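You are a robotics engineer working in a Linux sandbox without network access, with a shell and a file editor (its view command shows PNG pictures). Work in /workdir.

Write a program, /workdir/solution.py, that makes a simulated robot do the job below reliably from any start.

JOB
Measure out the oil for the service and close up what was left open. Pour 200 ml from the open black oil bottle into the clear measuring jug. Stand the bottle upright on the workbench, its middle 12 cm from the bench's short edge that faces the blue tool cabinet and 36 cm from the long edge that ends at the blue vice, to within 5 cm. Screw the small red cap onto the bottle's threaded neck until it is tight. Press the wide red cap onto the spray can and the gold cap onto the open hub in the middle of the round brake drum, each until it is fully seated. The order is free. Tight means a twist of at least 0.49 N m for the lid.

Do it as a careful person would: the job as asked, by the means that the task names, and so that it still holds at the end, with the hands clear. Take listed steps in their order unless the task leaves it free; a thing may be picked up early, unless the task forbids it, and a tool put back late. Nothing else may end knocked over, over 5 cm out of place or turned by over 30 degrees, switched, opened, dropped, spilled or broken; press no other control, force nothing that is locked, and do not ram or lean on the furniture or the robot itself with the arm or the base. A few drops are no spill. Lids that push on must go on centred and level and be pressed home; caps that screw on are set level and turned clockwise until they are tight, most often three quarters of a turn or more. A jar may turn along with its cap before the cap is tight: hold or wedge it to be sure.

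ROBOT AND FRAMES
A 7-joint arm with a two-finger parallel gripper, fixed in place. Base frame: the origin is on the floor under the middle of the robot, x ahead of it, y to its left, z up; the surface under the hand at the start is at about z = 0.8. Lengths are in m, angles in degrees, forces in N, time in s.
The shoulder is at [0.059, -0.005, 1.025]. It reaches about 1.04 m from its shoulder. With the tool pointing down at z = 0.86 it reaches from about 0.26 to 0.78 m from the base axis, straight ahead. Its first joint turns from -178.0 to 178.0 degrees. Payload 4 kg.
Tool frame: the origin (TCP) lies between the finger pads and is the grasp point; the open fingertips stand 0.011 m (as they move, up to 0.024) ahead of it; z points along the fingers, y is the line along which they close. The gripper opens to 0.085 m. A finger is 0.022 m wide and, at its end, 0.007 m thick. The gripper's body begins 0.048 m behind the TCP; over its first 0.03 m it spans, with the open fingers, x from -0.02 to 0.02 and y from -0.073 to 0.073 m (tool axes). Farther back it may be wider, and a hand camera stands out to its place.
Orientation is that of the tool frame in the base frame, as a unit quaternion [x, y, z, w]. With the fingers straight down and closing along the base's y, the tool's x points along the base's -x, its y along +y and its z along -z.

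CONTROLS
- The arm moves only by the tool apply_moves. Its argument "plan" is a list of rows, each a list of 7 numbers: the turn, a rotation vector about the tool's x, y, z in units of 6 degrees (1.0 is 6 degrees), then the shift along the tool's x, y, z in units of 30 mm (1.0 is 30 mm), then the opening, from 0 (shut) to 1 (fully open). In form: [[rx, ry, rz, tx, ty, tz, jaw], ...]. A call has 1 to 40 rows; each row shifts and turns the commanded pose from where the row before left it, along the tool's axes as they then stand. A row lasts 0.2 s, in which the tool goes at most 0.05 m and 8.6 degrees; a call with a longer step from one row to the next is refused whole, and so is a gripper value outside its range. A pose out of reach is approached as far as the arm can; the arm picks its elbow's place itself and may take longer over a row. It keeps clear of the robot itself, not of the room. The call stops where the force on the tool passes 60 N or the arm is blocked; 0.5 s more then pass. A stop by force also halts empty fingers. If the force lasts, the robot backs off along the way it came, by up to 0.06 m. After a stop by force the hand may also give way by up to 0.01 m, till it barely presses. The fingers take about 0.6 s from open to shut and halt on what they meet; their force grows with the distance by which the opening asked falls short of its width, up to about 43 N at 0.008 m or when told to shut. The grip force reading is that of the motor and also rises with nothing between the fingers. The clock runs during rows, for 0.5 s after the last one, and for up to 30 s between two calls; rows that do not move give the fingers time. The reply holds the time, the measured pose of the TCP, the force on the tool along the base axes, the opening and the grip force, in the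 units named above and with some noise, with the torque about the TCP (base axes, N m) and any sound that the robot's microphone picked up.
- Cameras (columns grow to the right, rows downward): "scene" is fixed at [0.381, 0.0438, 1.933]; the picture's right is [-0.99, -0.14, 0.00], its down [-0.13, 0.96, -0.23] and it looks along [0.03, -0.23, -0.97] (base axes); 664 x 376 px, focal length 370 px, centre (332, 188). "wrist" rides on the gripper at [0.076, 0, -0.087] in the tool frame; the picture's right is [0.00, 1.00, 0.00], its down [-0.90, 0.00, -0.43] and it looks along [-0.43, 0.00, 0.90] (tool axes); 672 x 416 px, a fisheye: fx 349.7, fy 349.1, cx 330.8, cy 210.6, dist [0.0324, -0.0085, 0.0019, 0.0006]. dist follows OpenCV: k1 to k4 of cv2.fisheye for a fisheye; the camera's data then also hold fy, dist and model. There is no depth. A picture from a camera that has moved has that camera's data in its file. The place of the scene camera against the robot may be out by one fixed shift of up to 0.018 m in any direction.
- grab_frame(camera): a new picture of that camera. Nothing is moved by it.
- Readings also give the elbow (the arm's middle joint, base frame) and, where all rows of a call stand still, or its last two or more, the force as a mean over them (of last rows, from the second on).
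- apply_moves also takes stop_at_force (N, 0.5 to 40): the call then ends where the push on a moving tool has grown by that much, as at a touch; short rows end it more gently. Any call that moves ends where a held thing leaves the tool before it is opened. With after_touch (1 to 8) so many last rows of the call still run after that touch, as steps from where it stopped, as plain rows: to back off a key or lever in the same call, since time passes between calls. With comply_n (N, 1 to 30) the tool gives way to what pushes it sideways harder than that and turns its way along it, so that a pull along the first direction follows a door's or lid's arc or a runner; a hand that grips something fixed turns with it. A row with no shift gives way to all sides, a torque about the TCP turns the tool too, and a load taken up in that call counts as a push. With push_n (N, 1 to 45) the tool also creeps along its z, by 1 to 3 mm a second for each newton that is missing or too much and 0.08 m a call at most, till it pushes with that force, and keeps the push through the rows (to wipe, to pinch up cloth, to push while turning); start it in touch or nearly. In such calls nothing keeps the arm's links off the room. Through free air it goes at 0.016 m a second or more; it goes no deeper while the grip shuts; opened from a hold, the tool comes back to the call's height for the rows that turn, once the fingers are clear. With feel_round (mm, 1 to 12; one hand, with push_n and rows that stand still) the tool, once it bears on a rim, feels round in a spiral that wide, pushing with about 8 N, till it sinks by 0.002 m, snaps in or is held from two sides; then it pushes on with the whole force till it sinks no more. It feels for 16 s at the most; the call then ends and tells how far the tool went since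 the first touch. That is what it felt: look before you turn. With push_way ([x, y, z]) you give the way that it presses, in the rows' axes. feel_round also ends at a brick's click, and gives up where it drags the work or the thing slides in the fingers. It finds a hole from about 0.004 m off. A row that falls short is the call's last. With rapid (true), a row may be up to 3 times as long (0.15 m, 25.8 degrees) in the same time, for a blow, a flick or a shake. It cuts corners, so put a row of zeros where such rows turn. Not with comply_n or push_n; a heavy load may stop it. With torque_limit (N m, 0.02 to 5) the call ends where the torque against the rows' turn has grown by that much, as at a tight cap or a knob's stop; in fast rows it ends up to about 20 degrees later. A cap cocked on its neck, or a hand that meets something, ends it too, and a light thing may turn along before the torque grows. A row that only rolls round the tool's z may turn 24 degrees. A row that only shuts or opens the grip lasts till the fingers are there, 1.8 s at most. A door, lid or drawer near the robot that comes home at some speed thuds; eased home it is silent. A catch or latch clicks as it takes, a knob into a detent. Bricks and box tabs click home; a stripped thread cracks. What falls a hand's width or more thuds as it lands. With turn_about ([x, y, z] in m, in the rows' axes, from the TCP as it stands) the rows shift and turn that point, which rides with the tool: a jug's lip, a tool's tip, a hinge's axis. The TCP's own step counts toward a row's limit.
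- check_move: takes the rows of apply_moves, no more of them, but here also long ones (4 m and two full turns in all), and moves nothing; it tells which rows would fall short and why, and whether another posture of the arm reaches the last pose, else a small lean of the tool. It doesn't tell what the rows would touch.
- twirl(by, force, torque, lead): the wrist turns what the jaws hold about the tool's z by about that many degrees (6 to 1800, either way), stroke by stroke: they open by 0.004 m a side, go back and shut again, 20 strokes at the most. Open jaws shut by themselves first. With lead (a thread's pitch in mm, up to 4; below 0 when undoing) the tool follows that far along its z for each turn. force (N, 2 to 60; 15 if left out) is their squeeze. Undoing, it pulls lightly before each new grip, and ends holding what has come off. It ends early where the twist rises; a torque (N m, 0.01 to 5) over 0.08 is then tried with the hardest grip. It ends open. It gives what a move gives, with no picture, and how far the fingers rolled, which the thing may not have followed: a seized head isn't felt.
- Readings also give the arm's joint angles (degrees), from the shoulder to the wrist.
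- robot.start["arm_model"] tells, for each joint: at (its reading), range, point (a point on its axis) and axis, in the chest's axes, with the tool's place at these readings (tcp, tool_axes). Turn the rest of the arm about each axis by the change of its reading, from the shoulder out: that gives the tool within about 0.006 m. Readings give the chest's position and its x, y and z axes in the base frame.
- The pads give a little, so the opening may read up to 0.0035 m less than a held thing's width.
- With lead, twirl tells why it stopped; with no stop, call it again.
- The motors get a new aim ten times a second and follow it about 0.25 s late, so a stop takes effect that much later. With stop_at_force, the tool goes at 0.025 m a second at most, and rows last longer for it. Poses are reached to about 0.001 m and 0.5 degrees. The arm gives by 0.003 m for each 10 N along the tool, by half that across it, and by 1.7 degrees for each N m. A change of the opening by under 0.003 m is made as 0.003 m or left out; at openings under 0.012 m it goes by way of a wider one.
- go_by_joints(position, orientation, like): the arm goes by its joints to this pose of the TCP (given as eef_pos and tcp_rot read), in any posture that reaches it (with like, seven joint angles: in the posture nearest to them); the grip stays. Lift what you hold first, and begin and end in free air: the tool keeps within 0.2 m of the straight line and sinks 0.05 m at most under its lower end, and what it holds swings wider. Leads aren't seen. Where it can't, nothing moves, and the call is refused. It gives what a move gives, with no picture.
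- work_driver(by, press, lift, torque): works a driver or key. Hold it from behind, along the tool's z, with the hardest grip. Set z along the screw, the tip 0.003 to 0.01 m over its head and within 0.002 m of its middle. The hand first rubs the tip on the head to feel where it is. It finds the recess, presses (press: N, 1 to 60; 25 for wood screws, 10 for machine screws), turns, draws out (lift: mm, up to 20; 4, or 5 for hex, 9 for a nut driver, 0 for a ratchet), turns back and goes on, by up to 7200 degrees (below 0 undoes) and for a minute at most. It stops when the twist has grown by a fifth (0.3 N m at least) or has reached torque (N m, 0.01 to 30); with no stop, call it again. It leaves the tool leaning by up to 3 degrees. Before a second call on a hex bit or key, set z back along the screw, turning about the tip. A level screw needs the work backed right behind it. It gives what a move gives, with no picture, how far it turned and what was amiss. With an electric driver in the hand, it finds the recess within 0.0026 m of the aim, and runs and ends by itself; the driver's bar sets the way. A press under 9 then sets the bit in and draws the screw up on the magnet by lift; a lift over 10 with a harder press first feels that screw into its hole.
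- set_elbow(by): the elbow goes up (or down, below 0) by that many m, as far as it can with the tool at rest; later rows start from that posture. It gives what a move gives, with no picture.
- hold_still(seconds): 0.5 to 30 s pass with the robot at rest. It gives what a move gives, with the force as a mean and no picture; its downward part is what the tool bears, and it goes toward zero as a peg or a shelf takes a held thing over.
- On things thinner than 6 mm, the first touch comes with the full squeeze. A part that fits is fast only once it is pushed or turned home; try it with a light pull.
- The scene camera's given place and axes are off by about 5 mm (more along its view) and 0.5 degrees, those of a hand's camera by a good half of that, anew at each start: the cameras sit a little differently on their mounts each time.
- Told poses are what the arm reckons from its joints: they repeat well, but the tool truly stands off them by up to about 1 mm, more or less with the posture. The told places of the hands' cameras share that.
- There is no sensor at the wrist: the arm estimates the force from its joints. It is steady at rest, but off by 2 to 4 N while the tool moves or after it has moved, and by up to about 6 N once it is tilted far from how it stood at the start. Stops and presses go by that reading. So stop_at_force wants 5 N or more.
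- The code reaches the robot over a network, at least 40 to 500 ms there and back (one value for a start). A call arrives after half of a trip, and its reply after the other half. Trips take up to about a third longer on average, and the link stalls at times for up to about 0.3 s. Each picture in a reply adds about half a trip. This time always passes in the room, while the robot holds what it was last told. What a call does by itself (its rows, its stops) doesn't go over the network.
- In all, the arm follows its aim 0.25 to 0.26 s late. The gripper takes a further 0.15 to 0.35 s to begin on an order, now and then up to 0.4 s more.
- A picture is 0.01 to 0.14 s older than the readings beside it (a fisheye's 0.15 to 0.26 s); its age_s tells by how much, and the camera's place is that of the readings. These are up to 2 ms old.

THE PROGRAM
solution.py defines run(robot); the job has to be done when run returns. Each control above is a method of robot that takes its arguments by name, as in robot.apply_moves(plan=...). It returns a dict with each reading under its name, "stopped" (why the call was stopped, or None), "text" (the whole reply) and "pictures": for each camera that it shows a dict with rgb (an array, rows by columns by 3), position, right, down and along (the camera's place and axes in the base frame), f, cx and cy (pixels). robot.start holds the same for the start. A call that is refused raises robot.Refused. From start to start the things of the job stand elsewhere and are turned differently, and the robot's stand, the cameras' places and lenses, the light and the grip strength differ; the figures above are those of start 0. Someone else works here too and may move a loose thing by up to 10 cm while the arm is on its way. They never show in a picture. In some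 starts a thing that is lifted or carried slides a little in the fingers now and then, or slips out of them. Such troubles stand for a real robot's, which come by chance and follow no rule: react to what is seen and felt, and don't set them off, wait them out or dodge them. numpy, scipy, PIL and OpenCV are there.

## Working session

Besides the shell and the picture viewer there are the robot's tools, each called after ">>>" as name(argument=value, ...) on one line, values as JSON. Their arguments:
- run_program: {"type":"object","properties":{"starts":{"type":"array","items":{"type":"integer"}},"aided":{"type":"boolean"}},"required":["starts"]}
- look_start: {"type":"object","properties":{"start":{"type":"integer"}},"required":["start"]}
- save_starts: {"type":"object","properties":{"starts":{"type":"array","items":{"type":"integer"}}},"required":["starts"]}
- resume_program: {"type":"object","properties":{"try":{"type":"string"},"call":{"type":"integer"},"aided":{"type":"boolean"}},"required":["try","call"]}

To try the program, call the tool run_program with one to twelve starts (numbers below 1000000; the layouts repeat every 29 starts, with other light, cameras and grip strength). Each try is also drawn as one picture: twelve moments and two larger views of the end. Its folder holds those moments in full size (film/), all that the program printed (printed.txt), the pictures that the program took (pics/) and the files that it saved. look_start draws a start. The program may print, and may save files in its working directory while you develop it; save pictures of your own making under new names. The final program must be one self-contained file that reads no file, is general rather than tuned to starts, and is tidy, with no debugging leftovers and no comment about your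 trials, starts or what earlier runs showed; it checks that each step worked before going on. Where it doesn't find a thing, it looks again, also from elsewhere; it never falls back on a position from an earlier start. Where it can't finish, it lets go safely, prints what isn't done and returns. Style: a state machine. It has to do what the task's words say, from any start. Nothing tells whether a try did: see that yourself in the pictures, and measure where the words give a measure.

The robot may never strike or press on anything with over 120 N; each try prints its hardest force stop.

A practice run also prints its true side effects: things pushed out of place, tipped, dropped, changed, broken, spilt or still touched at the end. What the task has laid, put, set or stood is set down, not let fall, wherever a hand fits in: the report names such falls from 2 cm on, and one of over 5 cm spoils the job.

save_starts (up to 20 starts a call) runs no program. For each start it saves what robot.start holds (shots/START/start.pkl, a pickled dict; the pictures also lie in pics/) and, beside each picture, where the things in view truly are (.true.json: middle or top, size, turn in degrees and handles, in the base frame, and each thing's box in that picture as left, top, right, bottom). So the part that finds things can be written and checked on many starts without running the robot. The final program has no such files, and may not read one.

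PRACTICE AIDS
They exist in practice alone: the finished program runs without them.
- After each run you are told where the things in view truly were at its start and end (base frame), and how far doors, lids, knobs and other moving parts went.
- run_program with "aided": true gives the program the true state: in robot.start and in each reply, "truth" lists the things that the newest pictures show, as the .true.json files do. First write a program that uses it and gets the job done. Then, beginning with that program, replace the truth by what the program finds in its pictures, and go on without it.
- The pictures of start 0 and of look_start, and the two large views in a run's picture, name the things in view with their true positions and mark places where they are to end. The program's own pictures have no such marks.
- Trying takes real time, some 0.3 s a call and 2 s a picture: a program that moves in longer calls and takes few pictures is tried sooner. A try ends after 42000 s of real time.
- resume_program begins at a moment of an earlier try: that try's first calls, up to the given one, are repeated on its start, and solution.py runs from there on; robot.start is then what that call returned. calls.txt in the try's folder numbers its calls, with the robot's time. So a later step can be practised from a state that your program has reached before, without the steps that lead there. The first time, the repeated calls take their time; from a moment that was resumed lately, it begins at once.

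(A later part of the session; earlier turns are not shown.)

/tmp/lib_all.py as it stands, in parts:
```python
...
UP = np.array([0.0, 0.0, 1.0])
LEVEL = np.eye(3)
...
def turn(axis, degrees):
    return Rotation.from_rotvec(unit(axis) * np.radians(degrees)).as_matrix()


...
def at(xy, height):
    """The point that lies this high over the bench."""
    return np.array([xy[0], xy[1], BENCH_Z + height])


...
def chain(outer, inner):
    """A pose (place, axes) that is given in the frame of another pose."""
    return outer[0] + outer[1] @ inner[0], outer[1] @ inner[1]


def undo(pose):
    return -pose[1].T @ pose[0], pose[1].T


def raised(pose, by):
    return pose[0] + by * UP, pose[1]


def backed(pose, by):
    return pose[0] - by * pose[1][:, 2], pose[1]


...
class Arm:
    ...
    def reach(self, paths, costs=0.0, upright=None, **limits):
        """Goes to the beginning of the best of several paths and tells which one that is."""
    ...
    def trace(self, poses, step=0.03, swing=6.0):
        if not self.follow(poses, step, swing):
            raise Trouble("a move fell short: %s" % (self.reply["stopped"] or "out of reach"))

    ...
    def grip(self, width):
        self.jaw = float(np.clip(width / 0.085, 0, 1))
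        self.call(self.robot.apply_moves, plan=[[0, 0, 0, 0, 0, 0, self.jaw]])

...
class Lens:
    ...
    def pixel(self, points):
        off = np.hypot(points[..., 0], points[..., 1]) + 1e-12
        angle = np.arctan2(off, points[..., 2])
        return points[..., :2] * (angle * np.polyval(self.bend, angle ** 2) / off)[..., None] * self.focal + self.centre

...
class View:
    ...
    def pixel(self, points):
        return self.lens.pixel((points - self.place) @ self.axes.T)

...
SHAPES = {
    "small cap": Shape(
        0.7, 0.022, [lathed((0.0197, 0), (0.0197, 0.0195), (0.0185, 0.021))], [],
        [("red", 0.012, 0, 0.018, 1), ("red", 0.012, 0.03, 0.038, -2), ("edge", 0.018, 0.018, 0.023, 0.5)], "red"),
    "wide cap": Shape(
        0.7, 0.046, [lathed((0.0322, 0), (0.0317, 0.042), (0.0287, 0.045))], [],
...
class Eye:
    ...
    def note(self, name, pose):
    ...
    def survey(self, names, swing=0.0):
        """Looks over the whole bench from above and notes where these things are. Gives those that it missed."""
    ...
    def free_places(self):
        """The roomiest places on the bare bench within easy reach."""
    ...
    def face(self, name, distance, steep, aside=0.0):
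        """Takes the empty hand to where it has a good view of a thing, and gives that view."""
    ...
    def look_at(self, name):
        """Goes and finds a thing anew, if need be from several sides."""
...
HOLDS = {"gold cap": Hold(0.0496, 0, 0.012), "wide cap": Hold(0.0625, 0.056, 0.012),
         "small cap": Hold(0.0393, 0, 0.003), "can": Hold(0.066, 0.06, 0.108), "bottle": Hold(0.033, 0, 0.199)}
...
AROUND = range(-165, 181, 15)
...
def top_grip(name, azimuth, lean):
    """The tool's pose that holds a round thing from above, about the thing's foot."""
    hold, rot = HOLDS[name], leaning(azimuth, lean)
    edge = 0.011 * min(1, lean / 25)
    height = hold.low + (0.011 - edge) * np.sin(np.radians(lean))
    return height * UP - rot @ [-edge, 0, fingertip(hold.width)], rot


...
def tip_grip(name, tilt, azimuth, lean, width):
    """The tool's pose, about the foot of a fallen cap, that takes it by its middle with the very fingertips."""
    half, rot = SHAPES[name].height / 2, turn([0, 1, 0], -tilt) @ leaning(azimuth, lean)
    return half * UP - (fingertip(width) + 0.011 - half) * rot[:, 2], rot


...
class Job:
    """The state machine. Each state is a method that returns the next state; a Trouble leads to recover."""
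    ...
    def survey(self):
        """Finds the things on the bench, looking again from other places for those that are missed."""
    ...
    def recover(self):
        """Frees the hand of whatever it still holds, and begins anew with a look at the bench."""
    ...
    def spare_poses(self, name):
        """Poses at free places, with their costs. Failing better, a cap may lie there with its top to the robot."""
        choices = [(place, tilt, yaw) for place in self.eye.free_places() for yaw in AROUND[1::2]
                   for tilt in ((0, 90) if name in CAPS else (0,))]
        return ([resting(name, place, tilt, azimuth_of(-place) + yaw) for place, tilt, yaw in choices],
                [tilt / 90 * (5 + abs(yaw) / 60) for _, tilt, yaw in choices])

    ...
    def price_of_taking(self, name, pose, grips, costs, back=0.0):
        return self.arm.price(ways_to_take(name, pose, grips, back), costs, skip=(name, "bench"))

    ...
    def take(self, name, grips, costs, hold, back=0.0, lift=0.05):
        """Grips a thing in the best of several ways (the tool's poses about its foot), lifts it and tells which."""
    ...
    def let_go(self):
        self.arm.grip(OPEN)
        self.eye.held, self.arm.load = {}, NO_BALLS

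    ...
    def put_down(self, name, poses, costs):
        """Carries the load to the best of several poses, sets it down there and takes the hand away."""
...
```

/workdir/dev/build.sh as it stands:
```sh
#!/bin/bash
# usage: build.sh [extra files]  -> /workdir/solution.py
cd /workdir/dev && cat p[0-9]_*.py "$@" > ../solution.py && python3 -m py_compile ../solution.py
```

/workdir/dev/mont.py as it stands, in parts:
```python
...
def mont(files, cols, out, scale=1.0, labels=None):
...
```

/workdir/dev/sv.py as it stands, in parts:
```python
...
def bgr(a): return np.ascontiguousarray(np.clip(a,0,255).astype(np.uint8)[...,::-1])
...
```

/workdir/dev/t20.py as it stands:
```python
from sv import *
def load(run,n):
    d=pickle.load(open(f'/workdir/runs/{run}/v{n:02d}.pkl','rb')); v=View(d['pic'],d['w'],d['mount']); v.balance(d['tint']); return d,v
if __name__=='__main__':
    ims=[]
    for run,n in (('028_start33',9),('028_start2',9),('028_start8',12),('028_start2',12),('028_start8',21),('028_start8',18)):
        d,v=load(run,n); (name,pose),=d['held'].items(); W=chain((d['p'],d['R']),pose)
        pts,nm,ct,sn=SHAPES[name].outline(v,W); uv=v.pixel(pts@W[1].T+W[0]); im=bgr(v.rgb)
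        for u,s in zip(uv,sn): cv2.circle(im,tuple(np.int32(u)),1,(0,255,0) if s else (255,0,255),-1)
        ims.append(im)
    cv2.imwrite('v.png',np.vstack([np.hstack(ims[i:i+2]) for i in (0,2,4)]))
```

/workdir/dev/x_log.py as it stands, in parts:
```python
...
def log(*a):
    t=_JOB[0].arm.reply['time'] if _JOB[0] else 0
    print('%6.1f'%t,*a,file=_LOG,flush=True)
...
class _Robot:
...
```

```bash
cd /workdir
cat > dev/exp15.py <<'EOF'
def run(robot):
    job=_JOB[0]=Job(_Robot(robot)); arm,eye=job.arm,job.eye; job.survey()
    st=int(os.getcwd().split('start')[-1]); rng=np.random.default_rng(st)
    for k,name in enumerate(('small cap','gold cap','wide cap')):
        try:
            tilt=(90,150)[(st+k)%2]; job.duty=name
            eye.look_at(name)
            leans=(0,15,25,35,45) if tilt==90 else (-45,-35)
            grips=[tip_grip(name,0,az,l,HOLDS[name].width) for l in leans for az in AROUND]
            if job.price_of_taking(name,eye.things[name],grips,0.0)==np.inf:
                gs=[top_grip(name,az,l) for l in (0,15,25,35,45) for az in AROUND]
                job.take(name,gs,0.0,HOLDS[name]); job.put_down(name,*job.spare_poses(name)); eye.look_at(name)
            job.take(name,grips,0.0,HOLDS[name]); grip=undo(eye.held[name])
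            poses=[]; costs=[]
            for place in eye.free_places():
                for yaw in AROUND:
                    for h in (0.004,0.02,0.04,0.06):
                        for sg in (1,-1):
                            R=turn(UP,yaw)@turn(grip[1][:,1],sg*tilt); half=SHAPES[name].height/2
                            poses.append((at(place,SHAPES[name].radius+h)-half*R[:,2],R)); costs.append(100*h+rng.uniform(0,1))
            paths=[[raised(chain(p,grip),0.08),chain(p,grip),raised(chain(p,grip),0.15)] for p in poses]
            i=arm.reach(paths,costs,skip=('bench',),laden=range(1)); arm.trace([paths[i][1]],0.02); job.let_go(); arm.trace([backed(arm.pose,0.04),paths[i][2]])
            log('LAID',name,tilt,'axis',poses[i][1][:,2].round(2),'at',poses[i][0].round(3))
            mid=poses[i][0]+poses[i][1][:,2]*half; eye.note(name,(at(mid,0),LEVEL)); eye.face(name,0.4,70)
            t=_TRUTH[0].get(name); log('TRUE',t)
            if t: eye.note(name,(at(t['centre'],0),LEVEL))
            for d,steep,aside in ((0.33,70,0),(0.22,60,0),(0.22,50,90),(0.22,50,-90),(0.22,60,180),(0.2,90,0)):
                eye.face(name,d,steep,aside); log('VIEW',_N[0],name)
        except Trouble as e:
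            log('FAILED',name,e); job.recover()
    eye.survey([])
EOF
dev/build.sh x_log.py exp15.py
```

```text
(no output)
```

>>> run_program(starts=[0,5,6,33,2,119], aided=true)

```text
start 0: the program ran to its end; ended at 240 s after 136 calls; force stops 0; side effects: none; picture: runs/034_start0/film.png
truly, at the start (base frame, m): motor oil bottle middle [0.397, 0.014, 0.911], turned 45.0 degrees; measuring jug middle [0.591, -0.133, 0.872], turned -31.0 degrees; workbench top top [0.552, -0.226, 0.8], turned 135.0 degrees; penetrating oil can middle [0.61, -0.374, 0.881], turned 79.0 degrees; brake drum middle [0.433, -0.663, 0.834], turned 7.0 degrees; spark plug middle [0.361, -0.332, 0.843], turned 149.0 degrees; mower cylinder head middle [0.361, -0.332, 0.818], turned 149.0 degrees; lid middle [0.24, -0.368, 0.811], turned 135.0 degrees
truly, at the end (base frame, m): motor oil bottle middle [0.397, 0.014, 0.911], turned 45.0 degrees; measuring jug middle [0.591, -0.133, 0.872], turned -31.0 degrees; workbench top top [0.552, -0.226, 0.8], turned 135.0 degrees; penetrating oil can middle [0.61, -0.374, 0.881], turned 79.0 degrees; brake drum middle [0.433, -0.663, 0.834], turned 7.0 degrees; spark plug middle [0.361, -0.332, 0.843], turned 149.0 degrees; mower cylinder head middle [0.361, -0.332, 0.818], turned 149.0 degrees; grease cap middle [0.235, -0.525, 0.815], turned 143.0 degrees; wheel nut middle [0.394, -0.632, 0.856], turned 7.0 degrees; lid middle [0.29, -0.208, 0.811], turned -22.0 degrees; vice jaw middle [0.028, -0.311, 0.87], slid to -0.0 (shut 0.0, open 0.08)
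truly, parts that move: vice jaw slides from 0 (shut) to 80 (open) mm: -0 at the start, -0 to -0 on the way, -0 at the end; first side latch turns from 0 (shut) to 80 (open) degrees: 55 at the start, 55 to 55 on the way, 55 at the end; vice screw bar turns from 0 (shut) to 200 (open) degrees: -0 at the start, -0 to -0 on the way, -0 at the end

start 5: the program ran to its end; ended at 159 s after 95 calls; force stops 0; side effects: none; picture: runs/034_start5/film.png
truly, at the start (base frame, m): motor oil bottle middle [0.385, 0.242, 0.911], turned 179.0 degrees; measuring jug middle [0.389, 0.429, 0.872], turned 12.0 degrees; workbench top top [0.55, 0.33, 0.8], turned 180.0 degrees; penetrating oil can middle [0.615, 0.167, 0.881], turned -99.0 degrees; brake drum middle [0.76, -0.098, 0.834], turned -86.0 degrees; lid middle [0.43, 0.01, 0.811], turned 180.0 degrees; spark plug middle [0.49, 0.12, 0.843], turned -166.0 degrees; vice jaw middle [0.24, -0.1, 0.87], slid to -0.0 (shut 0.0, open 0.08); mower cylinder head middle [0.49, 0.12, 0.818], turned -166.0 degrees; vice screw bar middle [0.165, -0.1, 0.846], turned to -0.0 degrees (shut 0.0, open 200.0); grease cap middle [0.53, -0.11, 0.815], turned 180.0 degrees
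truly, at the end (base frame, m): motor oil bottle middle [0.385, 0.242, 0.911], turned 179.0 degrees; measuring jug middle [0.389, 0.429, 0.872], turned 12.0 degrees; workbench top top [0.55, 0.33, 0.8], turned 180.0 degrees; penetrating oil can middle [0.615, 0.167, 0.881], turned -99.0 degrees; brake drum middle [0.76, -0.098, 0.834], turned -86.0 degrees; grease cap middle [0.553, -0.104, 0.815], turned 62.0 degrees; lid middle [0.428, 0.01, 0.811], turned -180.0 degrees; spark plug middle [0.49, 0.12, 0.843], turned -166.0 degrees; vice jaw middle [0.24, -0.1, 0.87], slid to -0.0 (shut 0.0, open 0.08); wheel nut middle [0.722, -0.066, 0.856], turned -86.0 degrees; wheel nut middle [0.727, -0.136, 0.856], turned -86.0 degrees; mower cylinder head middle [0.49, 0.12, 0.818], turned -166.0 degrees
truly, parts that move: vice jaw slides from 0 (shut) to 80 (open) mm: -0 at the start, -0 to -0 on the way, -0 at the end; vice screw bar turns from 0 (shut) to 200 (open) degrees: -0 at the start, -0 to -0 on the way, -0 at the end; first side latch turns from 0 (shut) to 80 (open) degrees: 55 at the start, 55 to 55 on the way, 55 at the end

start 6: the program ran to its end; ended at 262 s after 136 calls; force stops 0; side effects: none; picture: runs/034_start6/film.png
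truly, at the start (base frame, m): motor oil bottle middle [0.261, 0.075, 0.911], turned 87.0 degrees; measuring jug middle [0.482, 0.264, 0.872], turned 87.0 degrees; workbench top top [0.55, 0.23, 0.8], turned 180.0 degrees; penetrating oil can middle [0.638, 0.161, 0.881], turned -61.0 degrees; brake drum middle [0.803, -0.208, 0.834], turned 177.0 degrees; vice jaw middle [0.239, -0.2, 0.87], slid to -0.0 (shut 0.0, open 0.08); vice screw bar middle [0.165, -0.2, 0.846], turned to -0.0 degrees (shut 0.0, open 200.0); grease cap middle [0.53, -0.21, 0.815], turned 180.0 degrees; lid middle [0.43, -0.09, 0.811], turned 180.0 degrees
truly, at the end (base frame, m): motor oil bottle middle [0.261, 0.075, 0.911], turned 87.0 degrees; measuring jug middle [0.482, 0.264, 0.872], turned 87.0 degrees; workbench top top [0.55, 0.23, 0.8], turned 180.0 degrees; penetrating oil can middle [0.638, 0.161, 0.881], turned -61.0 degrees; brake drum middle [0.803, -0.208, 0.834], turned 177.0 degrees; spark plug middle [0.49, 0.02, 0.843], turned -166.0 degrees; grease cap middle [0.533, -0.208, 0.815], turned -178.0 degrees; mower cylinder head middle [0.49, 0.02, 0.818], turned -166.0 degrees; lid middle [0.61, -0.16, 0.811], turned -24.0 degrees; vice jaw middle [0.239, -0.2, 0.87], slid to -0.0 (shut 0.0, open 0.08)
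truly, parts that move: vice jaw slides from 0 (shut) to 80 (open) mm: -0 at the start, -0 to -0 on the way, -0 at the end; vice screw bar turns from 0 (shut) to 200 (open) degrees: -0 at the start, -0 to -0 on the way, -0 at the end; first side latch turns from 0 (shut) to 80 (open) degrees: 55 at the start, 55 to 55 on the way, 55 at the end

start 33: the program ran to its end; ended at 233 s after 121 calls; force stops 0; side effects: brake drum/cap tipped; picture: runs/034_start33/film.png
truly, at the start (base frame, m): motor oil bottle middle [0.354, 0.281, 0.911], turned 173.0 degrees; measuring jug middle [0.357, 0.444, 0.872], turned 167.0 degrees; workbench top top [0.55, 0.33, 0.8], turned 180.0 degrees; penetrating oil can middle [0.715, 0.306, 0.881], turned 126.0 degrees; brake drum middle [0.718, -0.076, 0.834], turned 61.0 degrees; vice jaw middle [0.24, -0.1, 0.87], slid to -0.0 (shut 0.0, open 0.08); vice screw bar middle [0.165, -0.1, 0.846], turned to -0.0 degrees (shut 0.0, open 200.0); lid middle [0.43, 0.01, 0.811], turned 180.0 degrees; grease cap middle [0.53, -0.11, 0.815], turned 180.0 degrees; spark plug middle [0.49, 0.12, 0.843], turned -166.0 degrees; wheel nut middle [0.67, -0.09, 0.856], turned 61.0 degrees; mower cylinder head middle [0.49, 0.12, 0.818], turned -166.0 degrees
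truly, at the end (base frame, m): 
truly, parts that move: vice jaw slides from 0 (shut) to 80 (open) mm: -0 at the start, -0 to -0 on the way, -0 at the end; vice screw bar turns from 0 (shut) to 200 (open) degrees: -0 at the start, -0 to -0 on the way, -0 at the end; first side latch turns from 0 (shut) to 80 (open) degrees: 55 at the start, 55 to 55 on the way, 55 at the end

start 2: the program ran to its end; ended at 334 s after 139 calls; force stops 0; side effects: none; picture: runs/034_start2/film.png
truly, at the start (base frame, m): motor oil bottle middle [0.395, -0.037, 0.911], turned 42.0 degrees; measuring jug middle [0.611, 0.045, 0.872], turned -62.0 degrees; workbench top top [0.693, -0.156, 0.8], turned 135.0 degrees; penetrating oil can middle [0.785, -0.091, 0.881], turned 143.0 degrees; brake drum middle [0.59, -0.559, 0.834], turned 124.0 degrees; vice jaw middle [0.169, -0.24, 0.87], slid to -0.0 (shut 0.0, open 0.08); vice screw bar middle [0.117, -0.187, 0.846], turned to -0.0 degrees (shut 0.0, open 200.0); lid middle [0.382, -0.297, 0.811], turned 135.0 degrees; grease cap middle [0.368, -0.453, 0.815], turned 135.0 degrees; spark plug middle [0.502, -0.262, 0.843], turned 149.0 degrees; mower cylinder head middle [0.502, -0.262, 0.818], turned 149.0 degrees
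truly, at the end (base frame, m): motor oil bottle middle [0.395, -0.037, 0.911], turned 42.0 degrees; measuring jug middle [0.611, 0.045, 0.872], turned -62.0 degrees; workbench top top [0.693, -0.156, 0.8], turned 135.0 degrees; penetrating oil can middle [0.785, -0.091, 0.881], turned 143.0 degrees; brake drum middle [0.59, -0.559, 0.834], turned 124.0 degrees; vice jaw middle [0.169, -0.24, 0.87], slid to -0.0 (shut 0.0, open 0.08); grease cap middle [0.374, -0.452, 0.815], turned 134.0 degrees; lid middle [0.42, -0.397, 0.811], turned -106.0 degrees; lid middle [0.369, -0.182, 0.833], turned -15.0 degrees; spark plug middle [0.502, -0.262, 0.843], turned 149.0 degrees; mower cylinder head middle [0.502, -0.262, 0.818], turned 149.0 degrees
truly, parts that move: vice jaw slides from 0 (shut) to 80 (open) mm: -0 at the start, -0 to -0 on the way, -0 at the end; vice screw bar turns from 0 (shut) to 200 (open) degrees: -0 at the start, -0 to -0 on the way, -0 at the end; first side latch turns from 0 (shut) to 80 (open) degrees: 55 at the start, 55 to 55 on the way, 55 at the end

start 119: the program ran to its end; ended at 170 s after 94 calls; force stops 0; side effects: none; picture: runs/034_start119/film.png
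truly, at the start (base frame, m): motor oil bottle middle [0.517, 0.07, 0.911], turned -143.0 degrees; measuring jug middle [0.668, -0.129, 0.872], turned -125.0 degrees; workbench top top [0.693, -0.156, 0.8], turned 135.0 degrees; penetrating oil can middle [0.762, -0.314, 0.881], turned 103.0 degrees; brake drum middle [0.52, -0.582, 0.834], turned -13.0 degrees; lid middle [0.382, -0.297, 0.811], turned 135.0 degrees; spark plug middle [0.502, -0.262, 0.843], turned 149.0 degrees; vice jaw middle [0.169, -0.24, 0.87], slid to -0.0 (shut 0.0, open 0.08); mower cylinder head middle [0.502, -0.262, 0.818], turned 149.0 degrees; grease cap middle [0.368, -0.453, 0.815], turned 135.0 degrees; vice screw bar middle [0.117, -0.187, 0.846], turned to -0.0 degrees (shut 0.0, open 200.0); wheel nut middle [0.493, -0.54, 0.856], turned -13.0 degrees
truly, at the end (base frame, m): motor oil bottle middle [0.517, 0.07, 0.911], turned -143.0 degrees; measuring jug middle [0.668, -0.129, 0.872], turned -125.0 degrees; workbench top top [0.693, -0.156, 0.8], turned 135.0 degrees; penetrating oil can middle [0.762, -0.314, 0.881], turned 103.0 degrees; brake drum middle [0.52, -0.582, 0.834], turned -13.0 degrees; spark plug middle [0.502, -0.262, 0.843], turned 149.0 degrees; lid middle [0.381, -0.296, 0.811], turned 135.0 degrees; vice jaw middle [0.169, -0.24, 0.87], slid to -0.0 (shut 0.0, open 0.08); mower cylinder head middle [0.502, -0.262, 0.818], turned 149.0 degrees; wheel nut middle [0.493, -0.54, 0.856], turned -13.0 degrees; grease cap middle [0.219, -0.431, 0.815], turned -5.0 degrees
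truly, parts that move: vice jaw slides from 0 (shut) to 80 (open) mm: -0 at the start, -0 to -0 on the way, -0 at the end; vice screw bar turns from 0 (shut) to 200 (open) degrees: -0 at the start, -0 to -0 on the way, -0 at the end; first side latch turns from 0 (shut) to 80 (open) degrees: 55 at the start, 55 to 55 on the way, 55 at the end
```

```bash
cd /workdir/runs; for s in 0 5 6 33 2 119; do echo == $s; grep -E "LAID|TRUE|FAILED|take \[|MOVED|left the" 034_start$s/log.txt | cut -c1-250; grep VIEW 034_start$s/log.txt | awk '{printf "%s:%s ", $3,$4}'; echo; done
```

```text
== 0
  52.7      take ['small cap', 0.0] -> 61 w 0.0392 42.8 z 0.8822 lean 25
  67.6 LAID small cap 90 axis [-0.51 -0.86  0.  ] at [ 0.324 -0.14   0.86 ]
  77.8 TRUE {'name': 'lid', 'centre': [0.29, -0.208, 0.811], 'size': [0.04, 0.04, 0.022], 'yaw': -22.0, 'tilt': 180, 'foot_top_z': [0.8, 0.822]}
 130.0    MOVED gold cap [0.226, -0.523, 0.815] (t=126.8) -> [0.233, -0.525, 0.815] yaw 143.0 tilt 0
 133.4      take ['gold cap', 0.0] -> 46 w 0.0491 42.2 z 0.8793 lean 35
 133.4 FAILED gold cap no way found for the arm
 165.3      take ['wide cap', 0.0] -> 59 w 0.0603 15.6 z 0.8787 lean 25
 178.8 LAID wide cap 90 axis [-0.97 -0.26  0.  ] at [ 0.508 -0.453  0.872]
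 185.3 TRUE {'name': 'lid', 'centre': [0.544, -0.527, 0.833], 'size': [0.066, 0.066, 0.046], 'yaw': 56.0, 'tilt': 90, 'foot_top_z': [0.787, 0.879]}
10:small 11:small 12:small 13:small 14:small 15:small 21:wide 22:wide 23:wide 24:wide 25:wide 26:wide 
== 5
  51.2      take ['small cap', 0.0] -> 30 w 0.0391 29.0 z 0.8811 lean 35
  51.2 FAILED small cap no way found for the arm
  81.0    MOVED gold cap [0.53, -0.11, 0.815] (t=77.8) -> [0.535, -0.108, 0.815] yaw 179.0 tilt 0
  84.6      take ['gold cap', 0.0] -> 86 w 0.0492 28.4 z 0.8797 lean 35
  87.0    #51 go_by_joints {} [0.5096, -0.1166, 0.9274] F [-1.4, -6.0, -2.5] w 0.0 stopped: the held thing left the tool; the commanded pose is now the measured one
  94.6 FAILED gold cap the arm was stopped on its way: the held thing left the tool; the commanded pose is now the measured one
 122.3      take ['wide cap', 0.0] -> 29 w 0.0604 14.8 z 0.878 lean 35
 122.3 FAILED wide cap no way found for the arm

== 6
  55.2      take ['small cap', 0.0] -> 64 w 0.0393 30.4 z 0.8823 lean 25
  71.9 LAID small cap 90 axis [-0.25 -0.97  0.  ] at [ 0.626 -0.092  0.86 ]
  78.5 TRUE {'name': 'lid', 'centre': [0.61, -0.16, 0.811], 'size': [0.04, 0.04, 0.022], 'yaw': -24.0, 'tilt': 180, 'foot_top_z': [0.8, 0.822]}
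 159.0      take ['gold cap', 0.0] -> 25 w 0.0492 30.2 z 0.8791 lean 35
 159.0 FAILED gold cap no way found for the arm
 190.9      take ['wide cap', 0.0] -> 35 w 0.0607 14.6 z 0.8797 lean 15
 203.1 LAID wide cap 90 axis [-0.71 -0.7   0.  ] at [0.696 0.    0.892]
 210.6 TRUE {'name': 'lid', 'centre': [0.704, 0.144, 0.823], 'size': [0.066, 0.066, 0.046], 'yaw': -17.0, 'tilt': 180, 'foot_top_z': [0.8, 0.845]}
10:small 11:small 12:small 13:small 14:small 15:small 21:wide 22:wide 23:wide 24:wide 25:wide 26:wide 
== 33
  50.9      take ['small cap', 0.0] -> 30 w 0.0393 26.2 z 0.8799 lean 35
  50.9 FAILED small cap no way found for the arm
  85.2      take ['gold cap', 0.0] -> 86 w 0.0491 25.9 z 0.8796 lean 35
 103.9 LAID gold cap 90 axis [-0.87 -0.5   0.  ] at [ 0.51  -0.122  0.832]
 111.7 TRUE {'name': 'grease cap', 'centre': [0.469, -0.146, 0.817], 'size': [0.056, 0.056, 0.03], 'yaw': -97.0, 'tilt': 174, 'foot_top_z': [0.798, 0.836]}
 194.5      take ['wide cap', 0.0] -> 47 w 0.0616 14.6 z 0.8799 lean 35
 194.5 FAILED wide cap no way found for the arm
12:gold 13:gold 14:gold 15:gold 16:gold 17:gold 
== 2
  61.6      take ['small cap', 0.0] -> 61 w 0.0391 37.5 z 0.8816 lean 25
  81.4 LAID small cap 90 axis [-0.97  0.25  0.  ] at [ 0.491 -0.415  0.86 ]
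  90.1 TRUE {'name': 'lid', 'centre': [0.42, -0.397, 0.811], 'size': [0.04, 0.04, 0.022], 'yaw': -106.0, 'tilt': 180, 'foot_top_z': [0.8, 0.822]}
 174.8    MOVED gold cap [0.368, -0.453, 0.815] (t=171.2) -> [0.372, -0.453, 0.815] yaw 134.0 tilt 0
 178.7      take ['gold cap', 0.0] -> 47 w 0.0492 37.2 z 0.8793 lean 35
 178.7 FAILED gold cap no way found for the arm
 215.5      take ['wide cap', 0.0] -> 81 w 0.0595 18.3 z 0.8789 lean 35
 227.8 LAID wide cap 90 axis [-0.27 -0.96  0.  ] at [ 0.379 -0.162  0.836]
 237.4 TRUE {'name': 'lid', 'centre': [0.369, -0.182, 0.833], 'size': [0.066, 0.066, 0.046], 'yaw': -15.0, 'tilt': 90, 'foot_top_z': [0.797, 0.869]}
10:small 11:small 12:small 13:small 14:small 15:small 21:wide 22:wide 23:wide 24:wide 25:wide 26:wide 
== 119
  60.5      take ['small cap', 0.0] -> 27 w 0.0393 37.8 z 0.8801 lean 35
  60.5 FAILED small cap no way found for the arm
  91.3      take ['gold cap', 0.0] -> 56 w 0.0493 37.3 z 0.8794 lean 25
  98.5    #51 apply_moves {} [0.3184, -0.4449, 0.8763] F [-1.1, 1.7, 0.1] w 0.0232 stopped in row 4: the held thing left the tool; the commanded pose is now the measured one
 100.0 FAILED gold cap a move fell short: stopped in row 4: the held thing left the tool; the commanded pose is now the measured one
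 129.4      take ['wide cap', 0.0] -> 47 w 0.0612 17.3 z 0.8783 lean 35
 129.4 FAILED wide cap no way found for the arm
```

```bash
cd /workdir/dev; cat > t26.py <<'EOF'
from t20 import *
SETS=[('034_start0','small cap',range(10,16)),('034_start6','small cap',range(10,16)),('034_start33','gold cap',range(12,18)),('034_start0','wide cap',range(21,27)),('034_start6','wide cap',range(21,27)),('034_start2','wide cap',range(21,27))]
UPR=[('029_start0','small cap',(21,22)),('029_start15','small cap',(24,25)),('029_start23','small cap',(29,30)),('029_start0','gold cap',(7,8)),('029_start15','gold cap',(7,8)),('029_start23','gold cap',(7,8))]
def crop(v,c,r,size=190):
    u=v.pixel(np.array(c)); k=size/(2*r*350/np.linalg.norm(np.array(c)-v.place))
    return cv2.warpAffine(bgr(v.rgb),np.array([[k,0,size/2-k*u[0]],[0,k,size/2-k*u[1]]]),(size,size),flags=cv2.INTER_CUBIC)
if __name__=='__main__':
    ims=[]
    for run,name,ns in SETS+UPR:
        for n in ns:
            d,v=load(run,n); t=(d['truth'] or {}).get(name); ims.append(crop(v,t['centre'],SHAPES[name].radius*1.6) if t else np.zeros((190,190,3),np.uint8))
    mont(ims,6,'v.png')
EOF
python3 t26.py
```

```text
(no output)
```

View /workdir/dev/v.png

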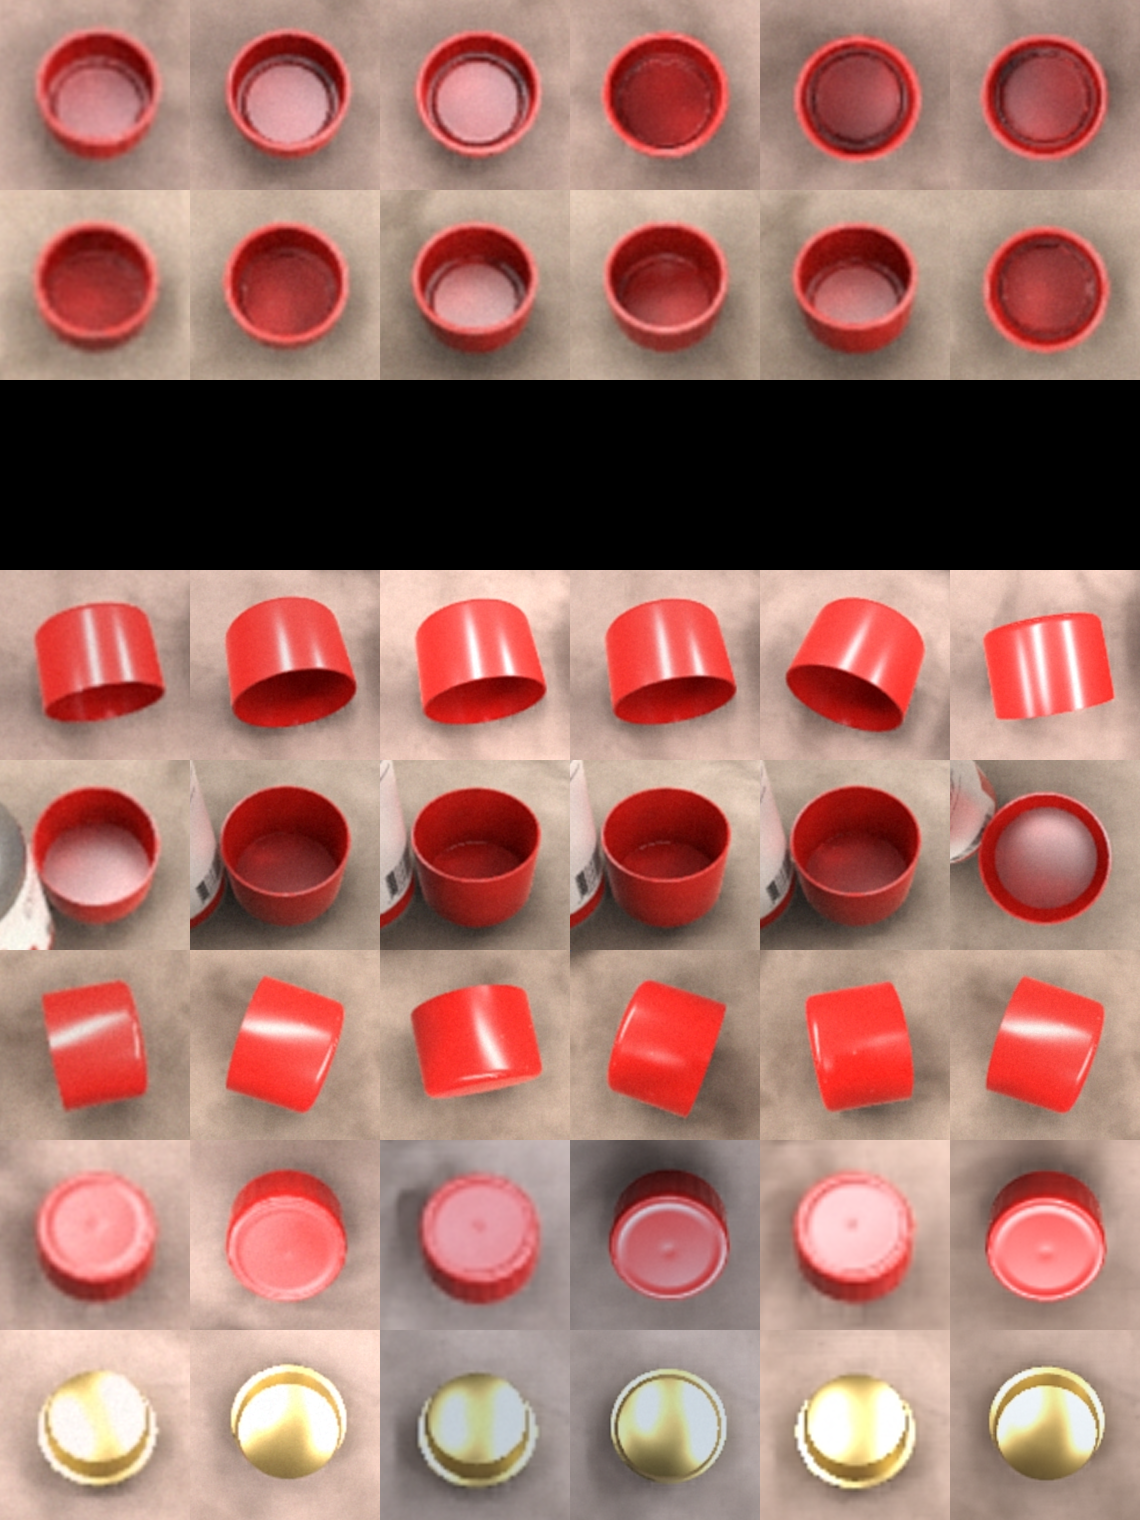

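```bash
cd /workdir/dev; cat > t27.py <<'EOF'
from t26 import *
ims=[]
for n in range(11,18):
    d,v=load('034_start33',n); ims.append(crop(v,[0.469,-0.146,0.817],0.045))
for run,ns in (('029_start9',(33,34)),('029_start12',(7,8)),('029_start1',(7,8)),('034_start33',(9,))):
    for n in ns:
        d,v=load(run,n); t=(d['truth'] or {}).get('gold cap'); ims.append(crop(v,t['centre'] if t else [0.53,-0.11,0.815],0.045))
mont(ims,7,'v.png')
EOF
python3 t27.py
```

```text
(no output)
```

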